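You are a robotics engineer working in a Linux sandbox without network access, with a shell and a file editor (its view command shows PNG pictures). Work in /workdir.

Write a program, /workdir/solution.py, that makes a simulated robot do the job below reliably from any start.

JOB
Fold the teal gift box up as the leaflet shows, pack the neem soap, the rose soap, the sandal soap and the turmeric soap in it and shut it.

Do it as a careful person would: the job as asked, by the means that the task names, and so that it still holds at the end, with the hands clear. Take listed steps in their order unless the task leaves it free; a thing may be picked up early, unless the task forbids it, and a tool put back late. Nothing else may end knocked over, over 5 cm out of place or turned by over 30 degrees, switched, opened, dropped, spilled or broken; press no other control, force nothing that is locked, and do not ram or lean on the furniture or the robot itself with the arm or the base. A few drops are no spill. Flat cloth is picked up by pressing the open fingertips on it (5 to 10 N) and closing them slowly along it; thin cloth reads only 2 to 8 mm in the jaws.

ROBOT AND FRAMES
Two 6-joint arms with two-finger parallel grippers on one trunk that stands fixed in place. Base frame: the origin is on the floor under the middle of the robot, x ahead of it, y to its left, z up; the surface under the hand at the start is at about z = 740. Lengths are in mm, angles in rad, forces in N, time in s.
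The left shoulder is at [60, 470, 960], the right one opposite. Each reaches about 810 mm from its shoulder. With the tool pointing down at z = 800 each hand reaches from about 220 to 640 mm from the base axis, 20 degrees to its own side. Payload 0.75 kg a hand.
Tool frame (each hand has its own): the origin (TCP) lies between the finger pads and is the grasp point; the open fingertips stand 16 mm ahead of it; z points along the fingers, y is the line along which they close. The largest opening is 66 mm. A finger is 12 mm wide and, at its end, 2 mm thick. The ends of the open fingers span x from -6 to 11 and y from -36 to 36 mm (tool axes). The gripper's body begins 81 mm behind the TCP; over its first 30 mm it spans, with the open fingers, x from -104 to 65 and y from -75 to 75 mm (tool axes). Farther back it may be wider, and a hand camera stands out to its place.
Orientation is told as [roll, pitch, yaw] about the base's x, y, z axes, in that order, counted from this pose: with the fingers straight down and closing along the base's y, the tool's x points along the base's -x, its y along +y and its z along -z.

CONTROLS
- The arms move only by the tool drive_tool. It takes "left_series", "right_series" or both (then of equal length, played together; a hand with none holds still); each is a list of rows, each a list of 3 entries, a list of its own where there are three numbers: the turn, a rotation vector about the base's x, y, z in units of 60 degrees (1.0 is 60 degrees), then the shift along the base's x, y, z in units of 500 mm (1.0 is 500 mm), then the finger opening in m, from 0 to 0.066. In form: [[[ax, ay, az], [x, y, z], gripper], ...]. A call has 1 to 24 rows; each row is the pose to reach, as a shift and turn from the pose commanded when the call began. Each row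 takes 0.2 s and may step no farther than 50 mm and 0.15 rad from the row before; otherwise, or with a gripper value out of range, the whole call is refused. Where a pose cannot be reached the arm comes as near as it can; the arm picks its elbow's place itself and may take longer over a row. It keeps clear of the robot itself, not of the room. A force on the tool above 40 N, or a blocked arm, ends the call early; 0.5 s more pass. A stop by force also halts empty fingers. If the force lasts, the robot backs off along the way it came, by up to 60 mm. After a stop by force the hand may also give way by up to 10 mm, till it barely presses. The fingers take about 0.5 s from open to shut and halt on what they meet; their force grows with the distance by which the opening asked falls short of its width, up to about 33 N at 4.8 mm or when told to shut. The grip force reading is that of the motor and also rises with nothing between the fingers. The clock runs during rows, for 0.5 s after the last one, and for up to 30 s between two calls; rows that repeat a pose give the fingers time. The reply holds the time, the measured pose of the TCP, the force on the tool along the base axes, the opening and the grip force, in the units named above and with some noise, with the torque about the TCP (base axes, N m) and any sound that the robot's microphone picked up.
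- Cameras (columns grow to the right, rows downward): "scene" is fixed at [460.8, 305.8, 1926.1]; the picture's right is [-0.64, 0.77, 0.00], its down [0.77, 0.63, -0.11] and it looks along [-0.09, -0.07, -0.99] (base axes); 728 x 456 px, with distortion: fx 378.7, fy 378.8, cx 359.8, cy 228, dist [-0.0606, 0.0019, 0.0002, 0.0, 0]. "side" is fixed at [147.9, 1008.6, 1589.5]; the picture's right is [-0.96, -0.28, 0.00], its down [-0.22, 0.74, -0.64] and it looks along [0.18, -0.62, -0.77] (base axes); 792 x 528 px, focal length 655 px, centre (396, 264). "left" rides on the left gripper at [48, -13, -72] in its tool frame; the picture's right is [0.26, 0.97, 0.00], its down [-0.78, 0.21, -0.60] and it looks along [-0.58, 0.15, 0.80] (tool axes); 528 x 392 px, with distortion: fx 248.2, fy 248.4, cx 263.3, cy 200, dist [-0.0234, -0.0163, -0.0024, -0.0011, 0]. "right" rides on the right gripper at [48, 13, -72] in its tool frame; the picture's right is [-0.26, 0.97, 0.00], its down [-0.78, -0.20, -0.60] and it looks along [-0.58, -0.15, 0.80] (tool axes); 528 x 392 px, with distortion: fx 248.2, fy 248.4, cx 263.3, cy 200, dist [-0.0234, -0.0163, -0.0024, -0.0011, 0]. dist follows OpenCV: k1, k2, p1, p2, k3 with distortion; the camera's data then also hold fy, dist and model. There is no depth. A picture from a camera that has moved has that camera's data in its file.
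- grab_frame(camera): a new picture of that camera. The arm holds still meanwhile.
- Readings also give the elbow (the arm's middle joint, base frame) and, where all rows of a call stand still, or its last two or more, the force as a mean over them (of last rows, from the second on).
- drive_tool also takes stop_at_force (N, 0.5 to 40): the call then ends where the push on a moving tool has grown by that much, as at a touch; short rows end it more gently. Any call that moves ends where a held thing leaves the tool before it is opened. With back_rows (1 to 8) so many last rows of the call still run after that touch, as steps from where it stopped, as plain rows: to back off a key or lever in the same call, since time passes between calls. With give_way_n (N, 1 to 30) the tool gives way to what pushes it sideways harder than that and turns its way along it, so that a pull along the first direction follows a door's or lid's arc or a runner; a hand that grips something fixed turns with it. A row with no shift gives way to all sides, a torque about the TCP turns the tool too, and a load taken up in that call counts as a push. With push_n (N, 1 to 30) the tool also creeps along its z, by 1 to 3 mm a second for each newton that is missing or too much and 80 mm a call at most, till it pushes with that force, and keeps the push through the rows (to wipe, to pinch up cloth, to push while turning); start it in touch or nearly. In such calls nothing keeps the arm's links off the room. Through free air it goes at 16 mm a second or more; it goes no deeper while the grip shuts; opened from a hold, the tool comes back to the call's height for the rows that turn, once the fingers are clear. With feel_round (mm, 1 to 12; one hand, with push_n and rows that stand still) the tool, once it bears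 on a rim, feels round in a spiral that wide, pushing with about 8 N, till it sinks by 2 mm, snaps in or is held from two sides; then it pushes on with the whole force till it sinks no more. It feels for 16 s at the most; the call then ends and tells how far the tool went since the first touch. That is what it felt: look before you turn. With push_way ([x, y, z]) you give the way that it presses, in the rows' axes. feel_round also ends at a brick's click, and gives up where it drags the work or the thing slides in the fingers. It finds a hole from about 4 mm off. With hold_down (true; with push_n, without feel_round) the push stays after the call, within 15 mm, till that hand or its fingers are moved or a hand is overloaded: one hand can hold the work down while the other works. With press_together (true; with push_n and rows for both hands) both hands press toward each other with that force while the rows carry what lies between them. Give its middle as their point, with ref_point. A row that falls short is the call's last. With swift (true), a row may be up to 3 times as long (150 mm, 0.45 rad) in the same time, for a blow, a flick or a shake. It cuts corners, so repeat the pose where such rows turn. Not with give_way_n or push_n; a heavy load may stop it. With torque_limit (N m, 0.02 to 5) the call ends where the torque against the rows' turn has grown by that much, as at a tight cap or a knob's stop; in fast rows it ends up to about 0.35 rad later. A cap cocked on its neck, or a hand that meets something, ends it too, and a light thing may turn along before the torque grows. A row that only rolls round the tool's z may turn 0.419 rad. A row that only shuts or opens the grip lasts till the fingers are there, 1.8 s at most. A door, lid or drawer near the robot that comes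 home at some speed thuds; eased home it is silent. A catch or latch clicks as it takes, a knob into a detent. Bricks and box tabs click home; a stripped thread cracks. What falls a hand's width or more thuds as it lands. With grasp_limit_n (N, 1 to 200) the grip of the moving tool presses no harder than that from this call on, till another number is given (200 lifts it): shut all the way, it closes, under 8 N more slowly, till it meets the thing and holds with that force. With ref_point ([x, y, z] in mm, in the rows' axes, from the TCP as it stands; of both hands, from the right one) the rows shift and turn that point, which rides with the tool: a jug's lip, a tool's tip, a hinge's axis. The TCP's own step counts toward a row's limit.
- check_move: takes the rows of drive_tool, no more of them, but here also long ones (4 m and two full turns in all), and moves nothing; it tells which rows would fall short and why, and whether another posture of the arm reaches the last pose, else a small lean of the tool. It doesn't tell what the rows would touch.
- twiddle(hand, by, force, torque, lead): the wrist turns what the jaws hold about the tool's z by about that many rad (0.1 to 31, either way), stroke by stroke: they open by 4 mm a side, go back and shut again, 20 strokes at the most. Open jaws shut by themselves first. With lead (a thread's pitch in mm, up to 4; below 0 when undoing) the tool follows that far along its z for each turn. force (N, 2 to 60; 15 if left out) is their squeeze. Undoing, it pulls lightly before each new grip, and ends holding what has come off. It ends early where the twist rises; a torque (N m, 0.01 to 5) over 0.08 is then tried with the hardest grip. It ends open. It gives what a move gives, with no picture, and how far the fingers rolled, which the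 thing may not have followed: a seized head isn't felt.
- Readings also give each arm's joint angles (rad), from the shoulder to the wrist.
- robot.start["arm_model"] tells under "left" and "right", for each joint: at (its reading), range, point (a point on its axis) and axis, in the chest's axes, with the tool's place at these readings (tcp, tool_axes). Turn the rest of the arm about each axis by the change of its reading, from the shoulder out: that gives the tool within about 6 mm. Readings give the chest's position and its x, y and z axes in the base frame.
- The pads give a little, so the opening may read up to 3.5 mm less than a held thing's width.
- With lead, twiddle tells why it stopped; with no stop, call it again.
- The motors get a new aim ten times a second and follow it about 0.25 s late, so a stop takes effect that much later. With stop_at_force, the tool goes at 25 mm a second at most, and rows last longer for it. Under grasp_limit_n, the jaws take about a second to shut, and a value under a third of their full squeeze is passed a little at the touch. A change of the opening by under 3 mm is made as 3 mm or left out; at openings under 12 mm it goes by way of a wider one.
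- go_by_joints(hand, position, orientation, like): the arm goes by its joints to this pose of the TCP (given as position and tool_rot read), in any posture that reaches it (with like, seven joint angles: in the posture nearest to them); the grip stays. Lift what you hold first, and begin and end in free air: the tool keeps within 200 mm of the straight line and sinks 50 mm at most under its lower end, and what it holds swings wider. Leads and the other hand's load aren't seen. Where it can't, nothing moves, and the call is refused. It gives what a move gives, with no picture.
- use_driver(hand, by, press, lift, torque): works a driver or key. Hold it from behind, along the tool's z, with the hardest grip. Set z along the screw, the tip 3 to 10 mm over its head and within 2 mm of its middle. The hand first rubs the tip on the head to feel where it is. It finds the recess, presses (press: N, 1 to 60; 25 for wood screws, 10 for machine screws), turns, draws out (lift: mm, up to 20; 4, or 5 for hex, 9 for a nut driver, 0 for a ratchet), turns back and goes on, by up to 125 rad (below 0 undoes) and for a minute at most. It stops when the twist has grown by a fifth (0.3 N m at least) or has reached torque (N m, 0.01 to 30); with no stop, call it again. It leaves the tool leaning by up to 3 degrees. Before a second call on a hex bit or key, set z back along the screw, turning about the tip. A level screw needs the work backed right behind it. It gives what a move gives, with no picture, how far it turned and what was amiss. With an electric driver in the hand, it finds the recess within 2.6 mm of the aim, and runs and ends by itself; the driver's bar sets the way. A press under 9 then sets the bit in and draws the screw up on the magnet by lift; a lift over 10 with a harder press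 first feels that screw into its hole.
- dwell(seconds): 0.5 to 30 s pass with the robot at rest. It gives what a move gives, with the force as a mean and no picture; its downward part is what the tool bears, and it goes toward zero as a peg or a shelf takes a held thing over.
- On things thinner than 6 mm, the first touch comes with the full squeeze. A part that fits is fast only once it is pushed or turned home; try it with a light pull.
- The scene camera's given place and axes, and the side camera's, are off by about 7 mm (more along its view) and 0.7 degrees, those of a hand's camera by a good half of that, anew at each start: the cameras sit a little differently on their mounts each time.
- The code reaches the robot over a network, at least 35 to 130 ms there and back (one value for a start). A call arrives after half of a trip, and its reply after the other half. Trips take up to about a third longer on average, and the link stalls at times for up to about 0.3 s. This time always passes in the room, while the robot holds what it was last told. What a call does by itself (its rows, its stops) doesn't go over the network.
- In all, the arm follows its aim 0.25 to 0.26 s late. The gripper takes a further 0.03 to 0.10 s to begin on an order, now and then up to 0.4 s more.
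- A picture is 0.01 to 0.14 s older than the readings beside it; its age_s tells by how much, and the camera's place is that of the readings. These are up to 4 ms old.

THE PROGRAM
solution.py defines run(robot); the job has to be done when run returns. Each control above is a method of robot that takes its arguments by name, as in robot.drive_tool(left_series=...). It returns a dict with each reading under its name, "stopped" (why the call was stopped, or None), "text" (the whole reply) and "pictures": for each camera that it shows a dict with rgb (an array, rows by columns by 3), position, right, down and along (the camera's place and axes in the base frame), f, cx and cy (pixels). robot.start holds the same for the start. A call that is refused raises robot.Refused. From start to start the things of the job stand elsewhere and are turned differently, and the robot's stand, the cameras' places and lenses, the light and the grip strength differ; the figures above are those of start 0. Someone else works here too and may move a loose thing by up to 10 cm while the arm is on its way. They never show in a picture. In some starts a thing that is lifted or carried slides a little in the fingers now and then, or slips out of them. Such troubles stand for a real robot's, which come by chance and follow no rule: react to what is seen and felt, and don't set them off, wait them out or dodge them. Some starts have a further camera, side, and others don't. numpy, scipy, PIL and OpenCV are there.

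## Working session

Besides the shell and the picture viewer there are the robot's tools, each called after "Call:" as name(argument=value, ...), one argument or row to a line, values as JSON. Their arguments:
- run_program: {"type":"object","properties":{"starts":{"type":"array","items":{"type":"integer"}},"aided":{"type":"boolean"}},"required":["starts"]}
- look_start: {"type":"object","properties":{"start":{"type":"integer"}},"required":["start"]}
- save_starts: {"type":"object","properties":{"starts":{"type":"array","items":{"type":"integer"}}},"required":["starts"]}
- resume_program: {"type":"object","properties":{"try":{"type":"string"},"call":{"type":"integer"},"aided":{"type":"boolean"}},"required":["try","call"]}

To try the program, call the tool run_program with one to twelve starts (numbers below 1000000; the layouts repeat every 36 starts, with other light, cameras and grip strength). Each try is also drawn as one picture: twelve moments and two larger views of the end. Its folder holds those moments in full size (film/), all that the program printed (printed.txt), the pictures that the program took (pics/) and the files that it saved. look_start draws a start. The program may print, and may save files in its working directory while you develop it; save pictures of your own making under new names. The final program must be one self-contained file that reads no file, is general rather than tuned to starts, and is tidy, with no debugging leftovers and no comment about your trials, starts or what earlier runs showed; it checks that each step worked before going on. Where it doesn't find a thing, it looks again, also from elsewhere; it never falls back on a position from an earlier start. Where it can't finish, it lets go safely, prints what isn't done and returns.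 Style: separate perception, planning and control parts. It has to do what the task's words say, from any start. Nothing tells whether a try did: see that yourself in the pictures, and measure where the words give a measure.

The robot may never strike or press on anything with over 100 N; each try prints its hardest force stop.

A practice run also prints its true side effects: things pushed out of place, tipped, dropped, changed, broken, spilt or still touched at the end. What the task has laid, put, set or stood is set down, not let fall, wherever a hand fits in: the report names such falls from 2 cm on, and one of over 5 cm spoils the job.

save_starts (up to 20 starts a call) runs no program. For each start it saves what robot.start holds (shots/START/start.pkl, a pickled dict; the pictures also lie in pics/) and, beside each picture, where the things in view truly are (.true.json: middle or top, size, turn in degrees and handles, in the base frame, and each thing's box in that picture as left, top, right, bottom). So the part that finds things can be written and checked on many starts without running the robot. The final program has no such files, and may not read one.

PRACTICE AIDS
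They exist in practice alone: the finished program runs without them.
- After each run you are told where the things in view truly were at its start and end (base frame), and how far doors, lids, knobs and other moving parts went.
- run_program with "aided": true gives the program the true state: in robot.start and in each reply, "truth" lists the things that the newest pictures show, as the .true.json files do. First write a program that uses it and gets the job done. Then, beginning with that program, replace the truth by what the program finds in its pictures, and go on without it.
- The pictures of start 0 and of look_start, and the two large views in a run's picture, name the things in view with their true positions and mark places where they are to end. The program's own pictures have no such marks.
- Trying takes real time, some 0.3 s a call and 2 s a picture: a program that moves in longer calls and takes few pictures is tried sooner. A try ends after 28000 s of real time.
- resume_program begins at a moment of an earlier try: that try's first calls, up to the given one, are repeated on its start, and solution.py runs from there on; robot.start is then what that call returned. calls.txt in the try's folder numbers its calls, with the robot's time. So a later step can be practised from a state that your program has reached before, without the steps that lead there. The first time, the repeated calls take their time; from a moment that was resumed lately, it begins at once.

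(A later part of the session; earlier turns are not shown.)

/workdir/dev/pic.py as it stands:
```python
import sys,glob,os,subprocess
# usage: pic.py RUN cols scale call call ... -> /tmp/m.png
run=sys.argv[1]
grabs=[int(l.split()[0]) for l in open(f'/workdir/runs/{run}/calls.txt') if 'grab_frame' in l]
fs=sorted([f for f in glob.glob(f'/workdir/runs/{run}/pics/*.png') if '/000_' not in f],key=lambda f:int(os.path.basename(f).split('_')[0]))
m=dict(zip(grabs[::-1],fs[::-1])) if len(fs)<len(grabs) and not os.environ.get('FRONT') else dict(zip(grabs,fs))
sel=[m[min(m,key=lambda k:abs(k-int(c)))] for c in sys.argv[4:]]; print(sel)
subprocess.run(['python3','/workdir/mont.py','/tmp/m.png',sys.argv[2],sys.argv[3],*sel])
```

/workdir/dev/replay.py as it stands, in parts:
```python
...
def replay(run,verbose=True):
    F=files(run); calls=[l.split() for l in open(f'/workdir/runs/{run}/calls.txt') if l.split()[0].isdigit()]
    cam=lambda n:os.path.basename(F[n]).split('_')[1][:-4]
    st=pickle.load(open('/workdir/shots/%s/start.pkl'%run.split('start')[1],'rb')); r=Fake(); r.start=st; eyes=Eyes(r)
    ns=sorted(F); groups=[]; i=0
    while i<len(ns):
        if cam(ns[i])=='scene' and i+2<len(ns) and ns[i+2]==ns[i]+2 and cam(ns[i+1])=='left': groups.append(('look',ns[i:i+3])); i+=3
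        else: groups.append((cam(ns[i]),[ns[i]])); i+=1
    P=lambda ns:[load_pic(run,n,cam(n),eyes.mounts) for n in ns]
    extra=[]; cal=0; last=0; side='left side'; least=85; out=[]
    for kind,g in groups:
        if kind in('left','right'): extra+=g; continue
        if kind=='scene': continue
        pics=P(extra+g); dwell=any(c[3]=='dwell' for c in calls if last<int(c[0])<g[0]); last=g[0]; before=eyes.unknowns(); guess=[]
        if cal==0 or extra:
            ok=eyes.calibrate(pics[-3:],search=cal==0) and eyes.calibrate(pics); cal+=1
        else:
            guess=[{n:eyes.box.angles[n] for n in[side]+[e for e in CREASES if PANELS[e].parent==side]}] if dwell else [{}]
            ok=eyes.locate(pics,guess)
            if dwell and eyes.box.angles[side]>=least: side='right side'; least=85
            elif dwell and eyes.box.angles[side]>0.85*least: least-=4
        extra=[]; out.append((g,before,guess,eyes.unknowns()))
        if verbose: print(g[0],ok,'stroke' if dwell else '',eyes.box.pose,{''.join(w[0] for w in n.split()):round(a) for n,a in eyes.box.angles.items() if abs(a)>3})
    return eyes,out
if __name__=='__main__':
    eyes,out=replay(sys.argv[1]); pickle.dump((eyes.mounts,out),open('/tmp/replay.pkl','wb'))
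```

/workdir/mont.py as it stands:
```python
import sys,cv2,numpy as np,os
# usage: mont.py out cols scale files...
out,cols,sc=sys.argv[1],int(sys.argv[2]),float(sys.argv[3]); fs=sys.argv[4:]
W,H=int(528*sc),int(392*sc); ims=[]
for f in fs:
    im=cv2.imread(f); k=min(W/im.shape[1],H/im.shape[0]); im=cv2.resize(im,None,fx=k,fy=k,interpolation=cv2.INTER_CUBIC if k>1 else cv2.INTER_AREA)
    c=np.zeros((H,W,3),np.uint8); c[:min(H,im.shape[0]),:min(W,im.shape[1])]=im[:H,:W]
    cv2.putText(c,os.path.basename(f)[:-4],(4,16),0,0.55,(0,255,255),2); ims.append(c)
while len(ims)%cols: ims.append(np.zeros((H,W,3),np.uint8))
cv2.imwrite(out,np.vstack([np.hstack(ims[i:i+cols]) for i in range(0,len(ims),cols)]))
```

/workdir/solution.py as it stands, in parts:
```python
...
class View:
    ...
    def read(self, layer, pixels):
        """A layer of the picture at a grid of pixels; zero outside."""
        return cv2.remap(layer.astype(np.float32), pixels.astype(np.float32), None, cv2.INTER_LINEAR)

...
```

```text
truly, at the end (base frame, mm): teal gift box middle [336.0, -26.0, 741.0], turned -19.0 degrees; neem soap middle [291.0, -28.0, 753.0], turned 160.0 degrees; teal gift box inside top [336.0, -25.0, 743.0], turned -19.0 degrees; rose soap middle [367.0, -56.0, 753.0], turned -19.0 degrees; sandal soap middle [313.0, 18.0, 753.0], turned 160.0 degrees; turmeric soap middle [389.0, -10.0, 753.0], turned -21.0 degrees; guest soap tray middle [372.0, -305.0, 747.0], turned 20.0 degrees; teal gift box right front ear middle [383.0, -110.0, 765.0], turned to 89.6 degrees (shut 90.0, open 0.0); teal gift box wall top middle [315.0, -86.0, 789.0], turned to 91.8 degrees (shut 90.0, open 0.0); teal gift box right lid wing middle [428.0, -56.0, 772.0], turned to 90.8 degrees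 (shut 90.0, open 0.0); teal gift box right side middle [432.0, -60.0, 766.0], turned to 90.1 degrees (shut 90.0, open 0.0); teal gift box front wall middle [314.0, -89.0, 766.0], turned to 89.4 degrees (shut 90.0, open 0.0); teal gift box lid flap middle [317.0, -79.0, 770.0], turned to 89.2 degrees (shut 90.0, open 0.0); teal gift box inner wall middle [316.0, -83.0, 766.0], turned to 87.3 degrees (shut 90.0, open 0.0); teal gift box lid middle [338.0, -21.0, 789.0], turned to 90.8 degrees (shut 90.0, open 0.0); teal gift box left front ear middle [247.0, -62.0, 765.0], turned to 89.6 degrees (shut 90.0, open 0.0)
truly, parts that move: teal gift box right side turns from 90 (shut) to 0 (open) degrees: 0 at the start, 0 to 144.5 on the way, 90.1 at the end; teal gift box right front ear turns from 90 (shut) to 0 (open) degrees: -0 at the start, -23.8 to 147.9 on the way, 89.6 at the end; teal gift box front wall turns from 90 (shut) to 0 (open) degrees: -0 at the start, -0.2 to 90.6 on the way, 89.4 at the end; teal gift box wall top turns from 90 (shut) to 0 (open) degrees: -0 at the start, -0.2 to 107.8 on the way, 91.8 at the end; teal gift box right back ear turns from 90 (shut) to 0 (open) degrees: 0 at the start, -23.8 to 148.5 on the way, 89.6 at the end; teal gift box inner wall turns from 90 (shut) to 0 (open) degrees: -0 at the start, -2.5 to 109.4 on the way, 87.3 at the end; teal gift box back wall turns from 90 (shut) to 0 (open) degrees: -0 at the start, -0.5 to 90.5 on the way, 89.6 at the end; teal gift box right lid wing turns from 90 (shut) to 0 (open) degrees: 0 at the start, 0 to 155.4 on the way, 90.8 at the end
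The box is folded, packed and shut.

start 1070: the program ran to its end; ended at 418 s after 205 calls; force stops 0; side effects: soap dish was pushed out of place; gift box is still touched; gift box right side is still touched; picture: runs/136_start1070/film.png
truly, at the start (base frame, mm): teal gift box middle [366.0, 149.0, 741.0], turned -97.0 degrees; neem soap middle [426.0, -270.0, 754.0], turned -176.0 degrees; teal gift box inside top [368.0, 149.0, 743.0], turned -97.0 degrees; rose soap middle [424.0, -186.0, 754.0], turned 179.0 degrees; sandal soap middle [322.0, -273.0, 754.0], turned 177.0 degrees; turmeric soap middle [320.0, -189.0, 754.0], turned -177.0 degrees; teal gift box right side middle [350.0, 25.0, 741.0], turned to 0.0 degrees (shut 90.0, open 0.0); teal gift box front wall middle [276.0, 161.0, 741.0], turned to -0.0 degrees (shut 90.0, open 0.0); teal gift box right front ear middle [259.0, 36.0, 741.0], turned to -0.0 degrees (shut 90.0, open 0.0); teal gift box wall top middle [249.0, 164.0, 741.0], turned to -0.0 degrees (shut 90.0, open 0.0); teal gift box back wall middle [456.0, 138.0, 741.0], turned to -0.0 degrees (shut 90.0, open 0.0); teal gift box inner wall middle [222.0, 168.0, 741.0], turned to -0.0 degrees (shut 90.0, open 0.0); teal gift box right back ear middle [440.0, 14.0, 741.0], turned to 0.0 degrees (shut 90.0, open 0.0); teal gift box left side middle [382.0, 274.0, 741.0], turned to 0.0 degrees (shut 90.0, open 0.0); teal gift box left front ear middle [290.0, 286.0, 741.0], turned to -0.0 degrees (shut 90.0, open 0.0); guest soap tray middle [373.0, -230.0, 747.0], turned 91.0 degrees
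truly, at the end (base frame, mm): teal gift box middle [596.0, -381.0, 1036.0], turned -167.0 degrees; neem soap middle [425.0, -389.0, 754.0], turned -176.0 degrees; teal gift box inside top [595.0, -382.0, 1038.0], turned -167.0 degrees; rose soap middle [424.0, -305.0, 754.0], turned 179.0 degrees; sandal soap middle [321.0, -390.0, 754.0], turned 177.0 degrees; turmeric soap middle [320.0, -306.0, 754.0], turned -177.0 degrees; teal gift box right side middle [488.0, -404.0, 979.0], turned to 19.7 degrees (shut 90.0, open 0.0); teal gift box right front ear middle [475.0, -314.0, 966.0], turned to 0.2 degrees (shut 90.0, open 0.0); teal gift box right back ear middle [501.0, -493.0, 991.0], turned to 0.1 degrees (shut 90.0, open 0.0); teal gift box front wall middle [583.0, -292.0, 1024.0], turned to 0.2 degrees (shut 90.0, open 0.0); teal gift box wall top middle [579.0, -265.0, 1020.0], turned to -0.0 degrees (shut 90.0, open 0.0); teal gift box inner wall middle [575.0, -238.0, 1016.0], turned to -0.0 degrees (shut 90.0, open 0.0); teal gift box back wall middle [609.0, -470.0, 1049.0], turned to -0.7 degrees (shut 90.0, open 0.0); teal gift box right lid wing middle [526.0, -579.0, 1001.0], turned to 1.4 degrees (shut 90.0, open 0.0); teal gift box left side middle [669.0, -359.0, 1110.0], turned to 86.2 degrees (shut 90.0, open 0.0); teal gift box left front ear middle [660.0, -268.0, 1100.0], turned to -10.6 degrees (shut 90.0, open 0.0)
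truly, parts that move: teal gift box right side turns from 90 (shut) to 0 (open) degrees: 0 at the start, 0 to 22 on the way, 19.7 at the end; teal gift box front wall turns from 90 (shut) to 0 (open) degrees: -0 at the start, -0 to 0.2 on the way, 0.2 at the end; teal gift box right front ear turns from 90 (shut) to 0 (open) degrees: -0 at the start, -0 to 0.2 on the way, 0.2 at the end; teal gift box wall top turns from 90 (shut) to 0 (open) degrees: -0 at the start, -0 to -0 on the way, -0 at the end; teal gift box back wall turns from 90 (shut) to 0 (open) degrees: -0 at the start, -0.7 to -0 on the way, -0.7 at the end; teal gift box inner wall turns from 90 (shut) to 0 (open) degrees: -0 at the start, -0 to -0 on the way, -0 at the end; teal gift box right back ear turns from 90 (shut) to 0 (open) degrees: 0 at the start, 0 to 0.1 on the way, 0.1 at the end; teal gift box left side turns from 90 (shut) to 0 (open) degrees: 0 at the start, 0 to 145.7 on the way, 86.2 at the end
Given up on folding the sides up: the box is not to be seen.
Not done: folding the sides up, folding the ears in, locking the front wall, creasing the wings and the flap, folding the back wall up, packing the soaps, shutting the lid, putting the tray back, pressing the lid home.

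start 1071: the program ran to its end; ended at 1157 s after 558 calls; force stops 0; side effects: soap dish was pushed out of place; picture: runs/136_start1071/film.png
truly, at the start (base frame, mm): teal gift box middle [310.0, 191.0, 741.0], turned -85.0 degrees; neem soap middle [394.0, -195.0, 754.0], turned 115.0 degrees; teal gift box inside top [312.0, 192.0, 743.0], turned -85.0 degrees; rose soap middle [472.0, -163.0, 754.0], turned 110.0 degrees; sandal soap middle [355.0, -98.0, 754.0], turned 108.0 degrees; turmeric soap middle [433.0, -67.0, 754.0], turned 114.0 degrees; guest soap tray middle [413.0, -131.0, 747.0], turned 22.0 degrees; teal gift box right side middle [322.0, 66.0, 741.0], turned to 0.0 degrees (shut 90.0, open 0.0); teal gift box right back ear middle [412.0, 75.0, 741.0], turned to 0.0 degrees (shut 90.0, open 0.0); teal gift box right front ear middle [230.0, 58.0, 741.0], turned to -0.0 degrees (shut 90.0, open 0.0); teal gift box back wall middle [400.0, 200.0, 741.0], turned to -0.0 degrees (shut 90.0, open 0.0); teal gift box front wall middle [220.0, 183.0, 741.0], turned to -0.0 degrees (shut 90.0, open 0.0); teal gift box wall top middle [192.0, 180.0, 741.0], turned to -0.0 degrees (shut 90.0, open 0.0); teal gift box right lid wing middle [499.0, 94.0, 741.0], turned to 0.0 degrees (shut 90.0, open 0.0); teal gift box inner wall middle [166.0, 178.0, 741.0], turned to -0.0 degrees (shut 90.0, open 0.0); teal gift box lid middle [486.0, 208.0, 741.0], turned to -0.0 degrees (shut 90.0, open 0.0)
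truly, at the end (base frame, mm): teal gift box middle [330.0, -58.0, 742.0], turned 5.0 degrees; neem soap middle [445.0, -407.0, 754.0], turned 115.0 degrees; teal gift box inside top [330.0, -56.0, 743.0], turned 5.0 degrees; rose soap middle [523.0, -375.0, 754.0], turned 110.0 degrees; sandal soap middle [406.0, -311.0, 754.0], turned 108.0 degrees; turmeric soap middle [460.0, -298.0, 754.0], turned 116.0 degrees; guest soap tray middle [464.0, -343.0, 747.0], turned 22.0 degrees; teal gift box inner wall middle [340.0, -185.0, 769.0], turned to 1.4 degrees (shut 90.0, open 0.0); teal gift box wall top middle [339.0, -173.0, 745.0], turned to 63.3 degrees (shut 90.0, open 0.0); teal gift box right front ear middle [409.0, -117.0, 767.0], turned to 84.7 degrees (shut 90.0, open 0.0); teal gift box front wall middle [337.0, -148.0, 742.0], turned to -0.0 degrees (shut 90.0, open 0.0); teal gift box left front ear middle [261.0, -129.0, 767.0], turned to 85.1 degrees (shut 90.0, open 0.0); teal gift box right side middle [432.0, -49.0, 766.0], turned to 86.5 degrees (shut 90.0, open 0.0); teal gift box lid flap middle [309.0, 199.0, 742.0], turned to 0.1 degrees (shut 90.0, open 0.0); teal gift box left side middle [227.0, -66.0, 766.0], turned to 86.5 degrees (shut 90.0, open 0.0); teal gift box lid middle [315.0, 118.0, 741.0], turned to 0.0 degrees (shut 90.0, open 0.0)
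truly, parts that move: teal gift box right side turns from 90 (shut) to 0 (open) degrees: 0 at the start, 0 to 144.7 on the way, 86.5 at the end; teal gift box right back ear turns from 90 (shut) to 0 (open) degrees: 0 at the start, -24.4 to 146 on the way, 83.7 at the end; teal gift box right front ear turns from 90 (shut) to 0 (open) degrees: -0 at the start, -24.4 to 148.6 on the way, 84.7 at the end; teal gift box back wall turns from 90 (shut) to 0 (open) degrees: -0 at the start, -0.7 to 0.3 on the way, -0 at the end; teal gift box front wall turns from 90 (shut) to 0 (open) degrees: -0 at the start, -3.3 to 0.5 on the way, -0 at the end; teal gift box wall top turns from 90 (shut) to 0 (open) degrees: -0 at the start, -0.1 to 110 on the way, 63.3 at the end; teal gift box right lid wing turns from 90 (shut) to 0 (open) degrees: 0 at the start, 0 to 0.9 on the way, 0.9 at the end; teal gift box inner wall turns from 90 (shut) to 0 (open) degrees: -0 at the start, -5.3 to 14.5 on the way, 1.4 at the end
Given up on locking the front wall: the inner wall does not stay up.
Not done: locking the front wall, creasing the wings and the flap, folding the back wall up, packing the soaps, shutting the lid, putting the tray back, pressing the lid home.

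start 1072: the program ran to its end; ended at 1596 s after 762 calls; force stops 0; side effects: none; picture: runs/136_start1072/film.png
truly, at the start (base frame, mm): teal gift box middle [349.0, 144.0, 741.0], turned -95.0 degrees; neem soap middle [446.0, -173.0, 754.0], turned 66.0 degrees; teal gift box inside top [351.0, 144.0, 743.0], turned -95.0 degrees; rose soap middle [521.0, -210.0, 754.0], turned 61.0 degrees; sandal soap middle [492.0, -80.0, 754.0], turned 59.0 degrees; turmeric soap middle [568.0, -117.0, 754.0], turned 65.0 degrees; teal gift box front wall middle [259.0, 153.0, 741.0], turned to -0.0 degrees (shut 90.0, open 0.0); teal gift box right side middle [337.0, 19.0, 741.0], turned to 0.0 degrees (shut 90.0, open 0.0); teal gift box wall top middle [232.0, 156.0, 741.0], turned to -0.0 degrees (shut 90.0, open 0.0); teal gift box back wall middle [440.0, 136.0, 741.0], turned to -0.0 degrees (shut 90.0, open 0.0); guest soap tray middle [507.0, -145.0, 747.0], turned -27.0 degrees; teal gift box right front ear middle [245.0, 28.0, 741.0], turned to -0.0 degrees (shut 90.0, open 0.0); teal gift box inner wall middle [205.0, 158.0, 741.0], turned to -0.0 degrees (shut 90.0, open 0.0); teal gift box right back ear middle [427.0, 11.0, 741.0], turned to 0.0 degrees (shut 90.0, open 0.0); teal gift box left side middle [361.0, 270.0, 741.0], turned to 0.0 degrees (shut 90.0, open 0.0); teal gift box left front ear middle [269.0, 278.0, 741.0], turned to -0.0 degrees (shut 90.0, open 0.0)
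truly, at the end (base frame, mm): teal gift box middle [406.0, 115.0, 741.0], turned -21.0 degrees; neem soap middle [360.0, 111.0, 753.0], turned -22.0 degrees; teal gift box inside top [407.0, 117.0, 743.0], turned -21.0 degrees; rose soap middle [436.0, 82.0, 753.0], turned 158.0 degrees; sandal soap middle [381.0, 160.0, 753.0], turned 159.0 degrees; turmeric soap middle [458.0, 133.0, 753.0], turned 159.0 degrees; guest soap tray middle [508.0, -145.0, 747.0], turned -27.0 degrees; teal gift box left back ear middle [360.0, 202.0, 766.0], turned to 89.5 degrees (shut 90.0, open 0.0); teal gift box left lid wing middle [317.0, 155.0, 770.0], turned to 87.7 degrees (shut 90.0, open 0.0); teal gift box left side middle [311.0, 152.0, 766.0], turned to 89.4 degrees (shut 90.0, open 0.0); teal gift box back wall middle [431.0, 178.0, 766.0], turned to 88.3 degrees (shut 90.0, open 0.0); teal gift box lid middle [408.0, 121.0, 788.0], turned to 93.1 degrees (shut 90.0, open 0.0); box leaflet middle [591.0, 571.0, 873.0], turned -88.0 degrees
truly, parts that move: teal gift box front wall turns from 90 (shut) to 0 (open) degrees: -0 at the start, -2.4 to 90.5 on the way, 89.4 at the end; teal gift box right side turns from 90 (shut) to 0 (open) degrees: 0 at the start, 0 to 141.6 on the way, 89.4 at the end; teal gift box wall top turns from 90 (shut) to 0 (open) degrees: -0 at the start, -0.2 to 105.1 on the way, 92 at the end; teal gift box back wall turns from 90 (shut) to 0 (open) degrees: -0 at the start, -2.3 to 90.5 on the way, 88.3 at the end; teal gift box right front ear turns from 90 (shut) to 0 (open) degrees: -0 at the start, -15.5 to 148.2 on the way, 89.6 at the end; teal gift box inner wall turns from 90 (shut) to 0 (open) degrees: -0 at the start, -2 to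 109.9 on the way, 87.1 at the end; teal gift box right back ear turns from 90 (shut) to 0 (open) degrees: 0 at the start, -15.5 to 148.7 on the way, 89.5 at the end; teal gift box left side turns from 90 (shut) to 0 (open) degrees: 0 at the start, 0 to 142.7 on the way, 89.4 at the end
The box is folded, packed and shut.

start 1073: the program ran to its end; ended at 1705 s after 810 calls; force stops 2, the hardest at 40 N; side effects: none; picture: runs/136_start1073/film.png
truly, at the start (base frame, mm): teal gift box middle [362.0, 219.0, 741.0], turned -97.0 degrees; neem soap middle [395.0, -112.0, 754.0], turned 32.0 degrees; teal gift box inside top [364.0, 219.0, 743.0], turned -97.0 degrees; rose soap middle [436.0, -186.0, 754.0], turned 27.0 degrees; sandal soap middle [486.0, -62.0, 754.0], turned 25.0 degrees; turmeric soap middle [527.0, -135.0, 754.0], turned 31.0 degrees; guest soap tray middle [461.0, -124.0, 747.0], turned -61.0 degrees; teal gift box right side middle [347.0, 95.0, 741.0], turned to 0.0 degrees (shut 90.0, open 0.0); teal gift box right front ear middle [256.0, 106.0, 741.0], turned to -0.0 degrees (shut 90.0, open 0.0); teal gift box front wall middle [272.0, 230.0, 741.0], turned to -0.0 degrees (shut 90.0, open 0.0); teal gift box right back ear middle [437.0, 84.0, 741.0], turned to 0.0 degrees (shut 90.0, open 0.0); teal gift box wall top middle [245.0, 233.0, 741.0], turned to -0.0 degrees (shut 90.0, open 0.0); teal gift box back wall middle [453.0, 209.0, 741.0], turned to -0.0 degrees (shut 90.0, open 0.0); teal gift box inner wall middle [218.0, 237.0, 741.0], turned to -0.0 degrees (shut 90.0, open 0.0); teal gift box right lid wing middle [527.0, 84.0, 741.0], turned to 0.0 degrees (shut 90.0, open 0.0); teal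 gift box left side middle [377.0, 344.0, 741.0], turned to 0.0 degrees (shut 90.0, open 0.0)
truly, at the end (base frame, mm): teal gift box middle [393.0, 108.0, 741.0], turned -18.0 degrees; neem soap middle [347.0, 105.0, 753.0], turned -18.0 degrees; teal gift box inside top [393.0, 110.0, 743.0], turned -18.0 degrees; rose soap middle [426.0, 80.0, 753.0], turned 162.0 degrees; sandal soap middle [361.0, 156.0, 753.0], turned 162.0 degrees; turmeric soap middle [442.0, 131.0, 753.0], turned 162.0 degrees; guest soap tray middle [465.0, -125.0, 747.0], turned -61.0 degrees; teal gift box left back ear middle [341.0, 192.0, 766.0], turned to 89.4 degrees (shut 90.0, open 0.0); teal gift box left lid wing middle [301.0, 142.0, 772.0], turned to 87.7 degrees (shut 90.0, open 0.0); teal gift box left side middle [296.0, 140.0, 766.0], turned to 89.6 degrees (shut 90.0, open 0.0); teal gift box back wall middle [414.0, 173.0, 766.0], turned to 87.4 degrees (shut 90.0, open 0.0); teal gift box lid middle [395.0, 115.0, 789.0], turned to 92.6 degrees (shut 90.0, open 0.0)
truly, parts that move: teal gift box right side turns from 90 (shut) to 0 (open) degrees: 0 at the start, 0 to 142.5 on the way, 89.2 at the end; teal gift box right front ear turns from 90 (shut) to 0 (open) degrees: -0 at the start, -18 to 147.6 on the way, 89.6 at the end; teal gift box front wall turns from 90 (shut) to 0 (open) degrees: -0 at the start, -1.3 to 90.5 on the way, 89.5 at the end; teal gift box right back ear turns from 90 (shut) to 0 (open) degrees: 0 at the start, -17.9 to 149.2 on the way, 89.4 at the end; teal gift box wall top turns from 90 (shut) to 0 (open) degrees: -0 at the start, -0.1 to 102.9 on the way, 90.7 at the end; teal gift box back wall turns from 90 (shut) to 0 (open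) degrees: -0 at the start, -2.7 to 90.5 on the way, 87.4 at the end; teal gift box inner wall turns from 90 (shut) to 0 (open) degrees: -0 at the start, -0.6 to 110.9 on the way, 89.8 at the end; teal gift box right lid wing turns from 90 (shut) to 0 (open) degrees: 0 at the start, 0 to 157.8 on the way, 90.7 at the end
The box is folded, packed and shut.
```

```bash
cd /workdir; sed -n '/^130 /,/^182 /p' runs/136_start1070/calls.txt | awk '{printf "%s %s %s; ", $1,$2,substr($4,1,5)}'; echo; echo; sed -n '/^285 /,$p' runs/136_start1071/calls.txt | awk '{printf "%s %s %s; ", $1,$2,substr($4,1,5)}'; sed -n 799,857p solution.py; sed -n 700,797p solution.py
```

```text
130 265.0 grab_; 131 269.7 drive; 132 269.8 grab_; 133 270.9 drive; 134 271.8 drive; 135 273.5 drive; 136 277.5 drive; 137 279.1 drive; 138 281.4 drive; 139 291.0 dwell; 140 292.9 drive; 141 295.9 drive; 142 300.2 drive; 143 300.3 grab_; 144 300.7 grab_; 145 300.9 grab_; 146 306.6 drive; 147 306.8 grab_; 148 308.0 drive; 149 308.8 drive; 150 311.1 drive; 151 314.5 drive; 152 316.8 drive; 153 321.9 drive; 154 323.1 drive; 155 323.2 grab_; 156 323.4 grab_; 157 323.6 grab_; 158 329.6 drive; 159 330.9 drive; 160 331.0 grab_; 161 332.1 drive; 162 332.9 drive; 163 334.6 drive; 164 336.4 drive; 165 341.2 drive; 166 346.0 dwell; 167 347.2 drive; 168 350.1 drive; 169 355.3 drive; 170 356.6 drive; 171 356.7 grab_; 172 356.9 grab_; 173 357.1 grab_; 174 365.7 drive; 175 366.8 dwell; 176 366.9 grab_; 177 370.2 drive; 178 372.3 drive; 179 373.4 dwell; 180 373.6 grab_; 181 375.6 drive; 182 376.8 dwell; 

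285 585.6 drive; 286 590.7 drive; 287 590.7 grab_; 288 592.0 drive; 289 592.8 drive; 290 594.2 drive; 291 598.5 drive; 292 598.5 grab_; 293 599.6 drive; 294 600.4 drive; 295 604.0 drive; 296 609.5 drive; 297 613.1 dwell; 298 615.6 drive; 299 618.2 drive; 300 622.8 drive; 301 622.9 grab_; 302 623.0 grab_; 303 629.4 drive; 304 631.4 drive; 305 631.5 grab_; 306 632.6 drive; 307 633.4 drive; 308 636.7 drive; 309 641.7 drive; 310 645.2 dwell; 311 647.7 drive; 312 650.8 drive; 313 655.4 drive; 314 655.5 grab_; 315 655.6 grab_; 316 658.0 drive; 317 664.5 drive; 318 664.6 grab_; 319 665.7 drive; 320 666.5 drive; 321 668.9 drive; 322 672.1 drive; 323 674.1 drive; 324 679.5 drive; 325 682.9 drive; 326 683.0 grab_; 327 683.2 grab_; 328 683.3 grab_; 329 688.0 drive; 330 688.1 grab_; 331 689.2 drive; 332 690.9 drive; 333 692.7 drive; 334 697.4 drive; 335 702.0 dwell; 336 703.0 drive; 337 705.8 drive; 338 710.4 drive; 339 710.5 grab_; 340 710.6 grab_; 341 710.7 grab_; 342 715.5 drive; 343 715.6 grab_; 344 716.7 drive; 345 717.5 drive; 346 719.2 drive; 347 722.0 drive; 348 728.5 dwell; 349 729.5 drive; 350 732.3 drive; 351 737.0 drive; 352 737.0 grab_; 353 737.2 grab_; 354 737.3 grab_; 355 742.2 drive; 356 742.3 grab_; 357 743.6 drive; 358 744.4 drive; 359 746.0 drive; 360 748.8 drive; 361 755.4 dwell; 362 756.4 drive; 363 759.2 drive; 364 763.8 drive; 365 763.9 grab_; 366 764.0 grab_; 367 764.1 grab_; 368 768.7 drive; 369 768.8 grab_; 370 769.9 drive; 371 770.7 drive; 372 772.3 drive; 373 775.1 drive; 374 776.1 drive; 375 777.9 drive; 376 784.5 dwell; 377 786.1 drive; 378 788.9 drive; 379 793.5 drive; 380 793.5 grab_; 381 793.7 grab_; 382 793.8 grab_; 383 798.6 drive; 384 798.7 grab_; 385 799.8 drive; 386 800.5 drive; 387 802.1 drive; 388 805.2 drive; 389 806.2 drive; 390 808.1 drive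; 391 814.7 dwell; 392 816.3 drive; 393 819.1 drive; 394 823.7 drive; 395 823.8 grab_; 396 824.0 grab_; 397 824.1 grab_; 398 828.6 drive; 399 828.7 grab_; 400 829.8 drive; 401 830.5 drive; 402 832.1 drive; 403 834.9 drive; 404 835.9 drive; 405 837.9 drive; 406 844.5 dwell; 407 846.1 drive; 408 848.9 drive; 409 853.5 drive; 410 853.6 grab_; 411 853.7 grab_; 412 853.8 grab_; 413 858.6 drive; 414 858.6 grab_; 415 859.7 drive; 416 860.5 drive; 417 862.1 drive; 418 864.9 drive; 419 865.9 drive; 420 868.2 drive; 421 874.8 dwell; 422 876.4 drive; 423 879.2 drive; 424 883.8 drive; 425 883.9 grab_; 426 884.0 grab_; 427 884.1 grab_; 428 888.5 drive; 429 888.5 grab_; 430 889.9 drive; 431 890.6 drive; 432 892.2 drive; 433 895.6 drive; 434 897.1 drive; 435 898.9 drive; 436 905.5 dwell; 437 907.1 drive; 438 909.9 drive; 439 914.5 drive; 440 914.6 grab_; 441 914.7 grab_; 442 914.8 grab_; 443 922.2 drive; 444 924.4 drive; 445 924.5 grab_; 446 925.5 drive; 447 926.3 drive; 448 929.4 drive; 449 932.6 drive; 450 934.8 drive; 451 940.2 drive; 452 943.0 drive; 453 943.0 grab_; 454 943.2 grab_; 455 943.3 grab_; 456 947.8 drive; 457 947.8 grab_; 458 949.1 drive; 459 949.9 drive; 460 951.5 drive; 461 954.3 drive; 462 955.8 drive; 463 958.1 drive; 464 964.7 dwell; 465 966.5 drive; 466 969.3 drive; 467 973.9 drive; 468 974.0 grab_; 469 974.1 grab_; 470 974.2 grab_; 471 979.2 drive; 472 979.3 grab_; 473 980.4 drive; 474 981.1 drive; 475 982.7 drive; 476 986.1 drive; 477 987.5 drive; 478 989.4 drive; 479 995.9 dwell; 480 997.7 drive; 481 1000.5 drive; 482 1005.1 drive; 483 1005.2 grab_; 484 1005.3 grab_; 485 1005.5 grab_; 486 1010.1 drive; 487 1010.2 grab_; 488 1011.2 drive; 489 1012.0 drive; 490 1013.7 drive; 491 1017.0 drive; 492 1018.5 drive; 493 1020.9 drive; 494 1027.4 dwell; 495 1029.2 drive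; 496 1032.0 drive; 497 1036.6 drive; 498 1036.7 grab_; 499 1036.8 grab_; 500 1037.0 grab_; 501 1041.7 drive; 502 1041.8 grab_; 503 1042.9 drive; 504 1043.7 drive; 505 1045.3 drive; 506 1048.1 drive; 507 1049.1 drive; 508 1051.4 drive; 509 1058.0 dwell; 510 1059.8 drive; 511 1062.5 drive; 512 1067.2 drive; 513 1067.2 grab_; 514 1067.4 grab_; 515 1067.5 grab_; 516 1072.3 drive; 517 1072.3 grab_; 518 1073.6 drive; 519 1074.4 drive; 520 1076.0 drive; 521 1079.3 drive; 522 1080.3 drive; 523 1082.7 drive; 524 1089.3 dwell; 525 1091.1 drive; 526 1093.9 drive; 527 1098.5 drive; 528 1098.6 grab_; 529 1098.7 grab_; 530 1098.8 grab_; 531 1106.2 drive; 532 1108.5 drive; 533 1108.6 grab_; 534 1109.7 drive; 535 1110.5 drive; 536 1112.9 drive; 537 1116.1 drive; 538 1118.3 drive; 539 1123.7 drive; 540 1126.5 drive; 541 1126.5 grab_; 542 1126.7 grab_; 543 1126.8 grab_; 544 1131.3 drive; 545 1131.4 grab_; 546 1132.5 drive; 547 1133.3 drive; 548 1134.9 drive; 549 1137.7 drive; 550 1139.2 drive; 551 1141.0 drive; 552 1147.6 dwell; 553 1149.4 drive; 554 1152.2 drive; 555 1156.8 drive; 556 1156.9 grab_; 557 1157.0 grab_; 558 1157.2 grab_; class Lever:
    """Folds a panel that lies on the table with one hand: one finger (the heel) presses the card
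    behind the crease, and the hand tips over it while the other (the toe) pushes the panel."""
    PRESS, TILT = 16.0, 45.0

    def __init__(self, name, along, flip):
        panel = PANELS[name]
        self.outward, self.flip = panel.outward, flip
        self.axis = np.cross(panel.outward, UP)
        setback = 6.5 if name == 'inner wall' else 0.0   # it bends at the far side of the wall's top
        self.hinge = panel.hinge * (1, 1, 0) + self.axis * along - panel.outward * setback
        self.depth = depth(name) + setback
        self.close, self.squeeze, self.pull = (9.0, 7, 1.5) if setback else (12.0, 9, 4.0)

    def way(self, behind, tilt, gap, height=None, press=PRESS):
        """The heel so far behind the crease: pressing, or at a height over the card."""
        R = turn(self.axis, tilt) @ axes(-UP, self.flip * self.outward)
        heel = self.hinge - self.outward * (behind + TIP_THICKNESS) + UP * (CARD + (-0.5 if height is None else height))
        return tips_at(heel, R, gap, -self.flip * (gap / 2 + TIP_THICKNESS), -UP * press * (height is None))

    def keys(self):
        return [self.way(self.close, tilt, gap) for tilt, gap in ((0, WIDEST), (25, 60), (47, 50))] + [self.way(38, self.TILT, 10)]

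    def gap(self, behind, tilt, angle):
        """The opening at which the toe has the panel at an angle."""
        e, ahead = behind + TIP_THICKNESS, angle - tilt
        on_edge = (e * cos(tilt) + self.depth * cos(ahead) + CARD / 2 * sin(ahead) - TIP_THICKNESS
                   - 0.098 * (self.depth * sin(ahead) - e * sin(tilt)))
        if ahead <= 70:
            return on_edge
        return max(on_edge, (e * sin(angle) + CARD / 2 * (1 - cos(angle))) / sin(ahead) - TIP_THICKNESS)

    def carried_to(self, behind, tilt, start, share=1.0):
        """The panel's angle where its edge stays on one spot of the toe."""
        height = self.depth * sin(start) + share * (behind + TIP_THICKNESS) * sin(tilt)
        return tilt + np.degrees(np.arcsin(min(height / self.depth, sin(75))))

    def prising(self, behind, first_tilt, width, pull):
        """Lifts the edge of a flat panel, which is squeezed between the fingers at this width.
        The arm pulls towards the heel, so that the squeeze goes to the toe rather than into the table."""
        actual = width - self.depth + 1
        ways = [self.way(behind, tilt, width + self.gap(actual, tilt, self.carried_to(actual, tilt, 0)) - self.gap(actual, 0, 0))
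                for tilt in np.r_[first_tilt + vec(0.7, 1.7, 3), np.linspace(5, 47, 15)]]
        return [way._replace(gap=width - 7, push=way.push - pull * self.outward) for way in ways]

    def bending(self, behind, start, goal):
        """Takes a panel whose edge is off the table as far towards the goal as one stroke can.
        The hand tips; then, where the toe has got behind the panel, the jaws shut, in two parts."""
        goal = min(goal, 88 + self.TILT + np.degrees(np.arcsin(behind * cos(self.TILT) / self.depth)))
        parts = [[(tilt, min(self.carried_to(behind, tilt, start - 2, 0.85), goal))
                  for tilt in np.linspace(0, self.TILT, 10)]]
        reached = parts[0][-1][1]
        if self.TILT + 40 < reached < goal:
            shutting = [(self.TILT, angle) for angle in np.linspace(reached, goal, 9)[1:]]
            parts += [shutting[:2], shutting[2:]]
        return [[self.way(behind, tilt, self.gap(behind, tilt, angle), press=press) for tilt, angle in part]
                for part, press in zip(parts, (self.PRESS, 13, 10))]



def merit(fit):
    return fit.agreeing - fit.contradicted


def is_sound(fit):
    return fit.agreeing > 40 and fit.contradicted < 0.5 * fit.agreeing


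class Eyes:
    """Takes the pictures, and keeps what they tell of the box and of the cameras' errors."""

    def __init__(self, robot):
        self.robot, self.box, self.errors, self.mounts = robot, Box(), np.zeros(len(CAMERA_SPREAD)), {}
        self.worked = set()   # the creases that may lie at any angle up to their limit
        self.limits = {name: 3 if name.endswith('ear') else UPRIGHT if name.endswith('side') else 180 for name in CREASES}
        for side in SHOULDER:
            camera, tool = Picture(side, robot.start['pictures'][side]), tool_axes(robot.start, side)
            self.mounts[side] = tool.T @ (camera.p - robot.start[side + '_position']), tool.T @ camera.R

    def shoot(self, *cameras):
        return [Picture(camera, self.robot.grab_frame(camera=camera)['pictures'][camera], self.mounts.get(camera))
                for camera in cameras]

    def unknowns(self, angles=()):
        return np.r_[self.box.pose, list({**self.box.angles, **dict(angles)}.values()), self.errors]

    def views(self, pictures):
        return views_of(pictures, self.unknowns())

    def flaws(self, side):
        return Flaws(side, self.unknowns()[ERRORS[side]][6:])

    def adopt(self, fit):
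        """Takes a fit over if it agrees with the pictures."""
        if is_sound(fit):
            self.box.pose, self.errors = fit.x[POSE].copy(), fit.x[ANGLES.stop:]
            self.box.angles = {name: min(fit.x[ANGLE[name]], self.limits[name]) for name in CREASES}
        return is_sound(fit)

    def settle(self, angles):
        """Creases that are locked at these angles need not be looked for again."""
        self.box.angles.update(angles)
        self.worked -= angles.keys()

    def calibrate(self, pictures, search=False):
        """Finds the flat blank and, from its outline, how far the cameras and the joints' readings are off."""
        def refine(x):
            x = climb(lambda x: likeness(views_of(pictures, x), x), x, np.r_[POSE_STEPS / 2, AIMING_STEPS], 2)[0]
            spread = np.r_[50, 50, 10, np.zeros(len(CREASES)), CAMERA_SPREAD]
            return fit_edges(pictures, x, x * (np.arange(len(x)) < ANGLES.stop), spread, (16, 12, 8, 5, 3, 2, 2))

        flat = self.unknowns(dict.fromkeys(CREASES, 0.0))
        starts = search_table(self.views(pictures), flat) if search else [flat]
        return self.adopt(max(map(refine, starts), key=merit))

    def locate(self, pictures, guesses):
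        """Finds the box, whose angles are likely to be as before but for one of the guesses."""
        views = self.views(pictures)
        loose = [name for name in CREASES if any(name in guess for guess in guesses)]
        steps = np.r_[POSE_STEPS / 4, UNKNOWNS[[ANGLE[name] for name in loose]] * 8]
        freedom, limits = np.array([name in loose for name in CREASES]), vec(*self.limits.values())
        self.worked |= set(loose)

        def score(expected, x):
            change, excess = np.abs(x - expected)[ANGLES], np.maximum(x[ANGLES] - limits, 0)
            doubt = np.where(freedom, 0.8 * change, np.minimum(6 * change, 120 + 0.5 * change)) + 100 * excess
            return likeness(views, x) - doubt.sum()

        def on_edges(x, expected):
            free = freedom | (np.abs(x - expected)[ANGLES] > 0)
            return fit_edges(pictures, x, x, np.r_[20, 20, 5, 2 + 4 * free, 0 * self.errors], (5, 3, 2, 2))

        def refine(starts):
            """The likeliest shape; or one of the guesses as it stands, where that agrees much better with the edges."""
            rough = [climb(partial(score, x), x, POSE_STEPS / 2, 2)[0] for x in starts]
            expected, (x, _) = max(((x, climb(partial(score, x), x, steps * 2, 2)) for x in rough), key=lambda pair: pair[1][1])
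            for name in sorted(filter(self.worked.__contains__, SWEEPS), key=lambda name: name not in loose):
                x = max([x, *(x + UNKNOWNS[ANGLE[name]] * (angle - x[ANGLE[name]]) for angle in SWEEPS[name])],
                        key=partial(score, expected))
            changed = np.abs(x - expected)[ANGLES] > 0
            x = climb(partial(score, expected), x, np.r_[POSE_STEPS / 8, UNKNOWNS[ANGLES][changed | freedom] * 5], 1)[0]
            likeliest = on_edges(x, expected)
            return max([likeliest, *(on_edges(x, x) for x in rough)], key=lambda fit: merit(fit) + 25 * (fit is likeliest))

        starts = [self.unknowns(guess) for guess in guesses]
        return self.adopt(refine(starts)) or self.adopt(refine([x for start in starts for x in search_table(views, start)]))

    def box_is_in_place(self, pictures):
        x = self.unknowns()
        score = partial(likeness, self.views(pictures))
        best, value = climb(score, x, POSE_STEPS / 2, 2)
        return np.abs((best - x)[POSE] / (9, 9, 4)).max() < 1 or value < score(x) + 60


# ======================================================================================
# Planning: the hands' ways in the frame of the box, and where box and tray should lie
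# ======================================================================================
```

Call:
save_starts(
  starts=[1070,1071],
)

```text
shots/1070: start.pkl, pics/000_scene.true.json, pics/000_right.true.json, pics/000_left.true.json, pics/000_side.true.json
shots/1071: start.pkl, pics/000_scene.true.json, pics/000_right.true.json, pics/000_left.true.json, pics/000_side.true.json
```

```bash
cd /workdir && cat dev/recs.py | head -30; cat > dev/iw.py <<'EOF'
import sys; sys.argv=[sys.argv[0]]+sys.argv[1:]
src=open('/workdir/dev/replay.py').read().split("if __name__")[0].replace("if kind=='scene': continue","if kind=='scene': continue\n        if g[0]>int(sys.argv[2]): break")
exec(src)
run=sys.argv[1]; eyes,out=replay(run); pickle.dump((eyes.mounts,out),open(f'/tmp/replay_{run}.pkl','wb'))
EOF
cp dev/final_v5.py solution.py
(OMP_NUM_THREADS=1 python3 dev/iw.py 136_start1070 158 > /tmp/r1070.txt 2>&1 &); OMP_NUM_THREADS=1 python3 dev/iw.py 136_start1071 260 2>&1 | cut -c1-150; cat /tmp/r1070.txt | cut -c1-150; python3 dev/pic.py 136_start1071 3 1 339 340 341 352 353 354 365 366 367 380 381 382
```

```text
exec(open('/workdir/dev/p0.py').read())
from PIL import Image
import functools,os
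@functools.lru_cache(None)
def files(run):
    grabs=[int(l.split()[0]) for l in open(f'/workdir/runs/{run}/calls.txt') if 'grab_frame' in l]
    fs=sorted([f for f in glob.glob(f'/workdir/runs/{run}/pics/*.png') if '/000_' not in f],key=lambda f:int(os.path.basename(f).split('_')[0]))
    return dict(zip(grabs[::-1],fs[::-1])) if len(fs)<len(grabs) and not os.environ.get('FRONT') else dict(zip(grabs,fs))
def load_pic(run,n,cam,mounts):
    f=files(run)[n]; assert cam in f,(f,cam,n); d=json.load(open(f[:-4]+'.json')); d['rgb']=np.array(Image.open(f).convert('RGB'))
    p=Picture(cam,d,mounts.get(cam)); p.n=n; p.file=f; return p
def records(run): return pickle.load(open(f'/workdir/runs/{run}/records.pkl','rb'))
4 True stroke [315.9 199.9   6. ] {}
18 True stroke [314.9 197.    6.1] {}
30 True  [315.3 197.    6.1] {}
43 True  [333.9  88.2   4.6] {}
87 True stroke [341.8  85.7   4.2] {}
102 True stroke [342.3  84.5   4.3] {}
116 True stroke [343.9  77.7   4.8] {'ls': 26}
131 True stroke [345.2  68.8   4.5] {'ls': 79}
147 True stroke [344.1  67.5   4.3] {'ls': 88, 'lfe': -5, 'lbe': -7}
159 True  [371.7 -46.9  25.2] {'ls': 86, 'lfe': -5, 'lbe': -7}
176 True stroke [370.8 -45.8  25.5] {'ls': 86, 'lfe': -5, 'lbe': -6}
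192 True stroke [364.8 -38.5  25.5] {'ls': 86, 'lfe': -6, 'lbe': -7}
207 True stroke [363.7 -36.2  24.7] {'ls': 86, 'lfe': -6, 'lbe': -7, 'rs': 30}
222 True stroke [363.8 -28.9  24.6] {'ls': 86, 'lfe': -6, 'lbe': -7, 'rs': 76}
237 True stroke [362.8 -25.1  25. ] {'ls': 86, 'lfe': -6, 'lbe': -6, 'rs': 85, 'rfe': -6, 'rbe': -6}
250 True  [350.7  -0.2  89.8] {'ls': 86, 'lfe': -6, 'lbe': -7, 'rs': 84, 'rfe': -7, 'rbe': -7}
4 True stroke [363.2 155.3  -6.7] {}
18 True stroke [362.2 153.6  -6.6] {}
29 True  [362.1 153.8  -6.6] {}
42 True  [340.3  64.8  -6. ] {}
86 True stroke [343.5  62.7  -6.4] {}
100 True stroke [346.4  49.6  -5.1] {'ls': 22}
113 True stroke [345.6  48.1  -5.7] {'ls': 47}
128 True stroke [345.4  43.6  -6. ] {'ls': 85}
143 True stroke [345.3  41.2  -5.8] {'ls': 87, 'lfe': -9, 'lbe': -6}
155 True  [371.  -49.9  25.3] {'ls': 87, 'lfe': -9, 'lbe': -7}
['/workdir/runs/136_start1071/pics/369_scene.png', '/workdir/runs/136_start1071/pics/370_left.png', '/workdir/runs/136_start1071/pics/371_right.png', '/workdir/runs/136_start1071/pics/382_scene.png', '/workdir/runs/136_start1071/pics/383_left.png', '/workdir/runs/136_start1071/pics/384_right.png', '/workdir/runs/136_start1071/pics/395_scene.png', '/workdir/runs/136_start1071/pics/396_left.png', '/workdir/runs/136_start1071/pics/397_right.png', '/workdir/runs/136_start1071/pics/410_scene.png', '/workdir/runs/136_start1071/pics/411_left.png', '/workdir/runs/136_start1071/pics/412_right.png']
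```

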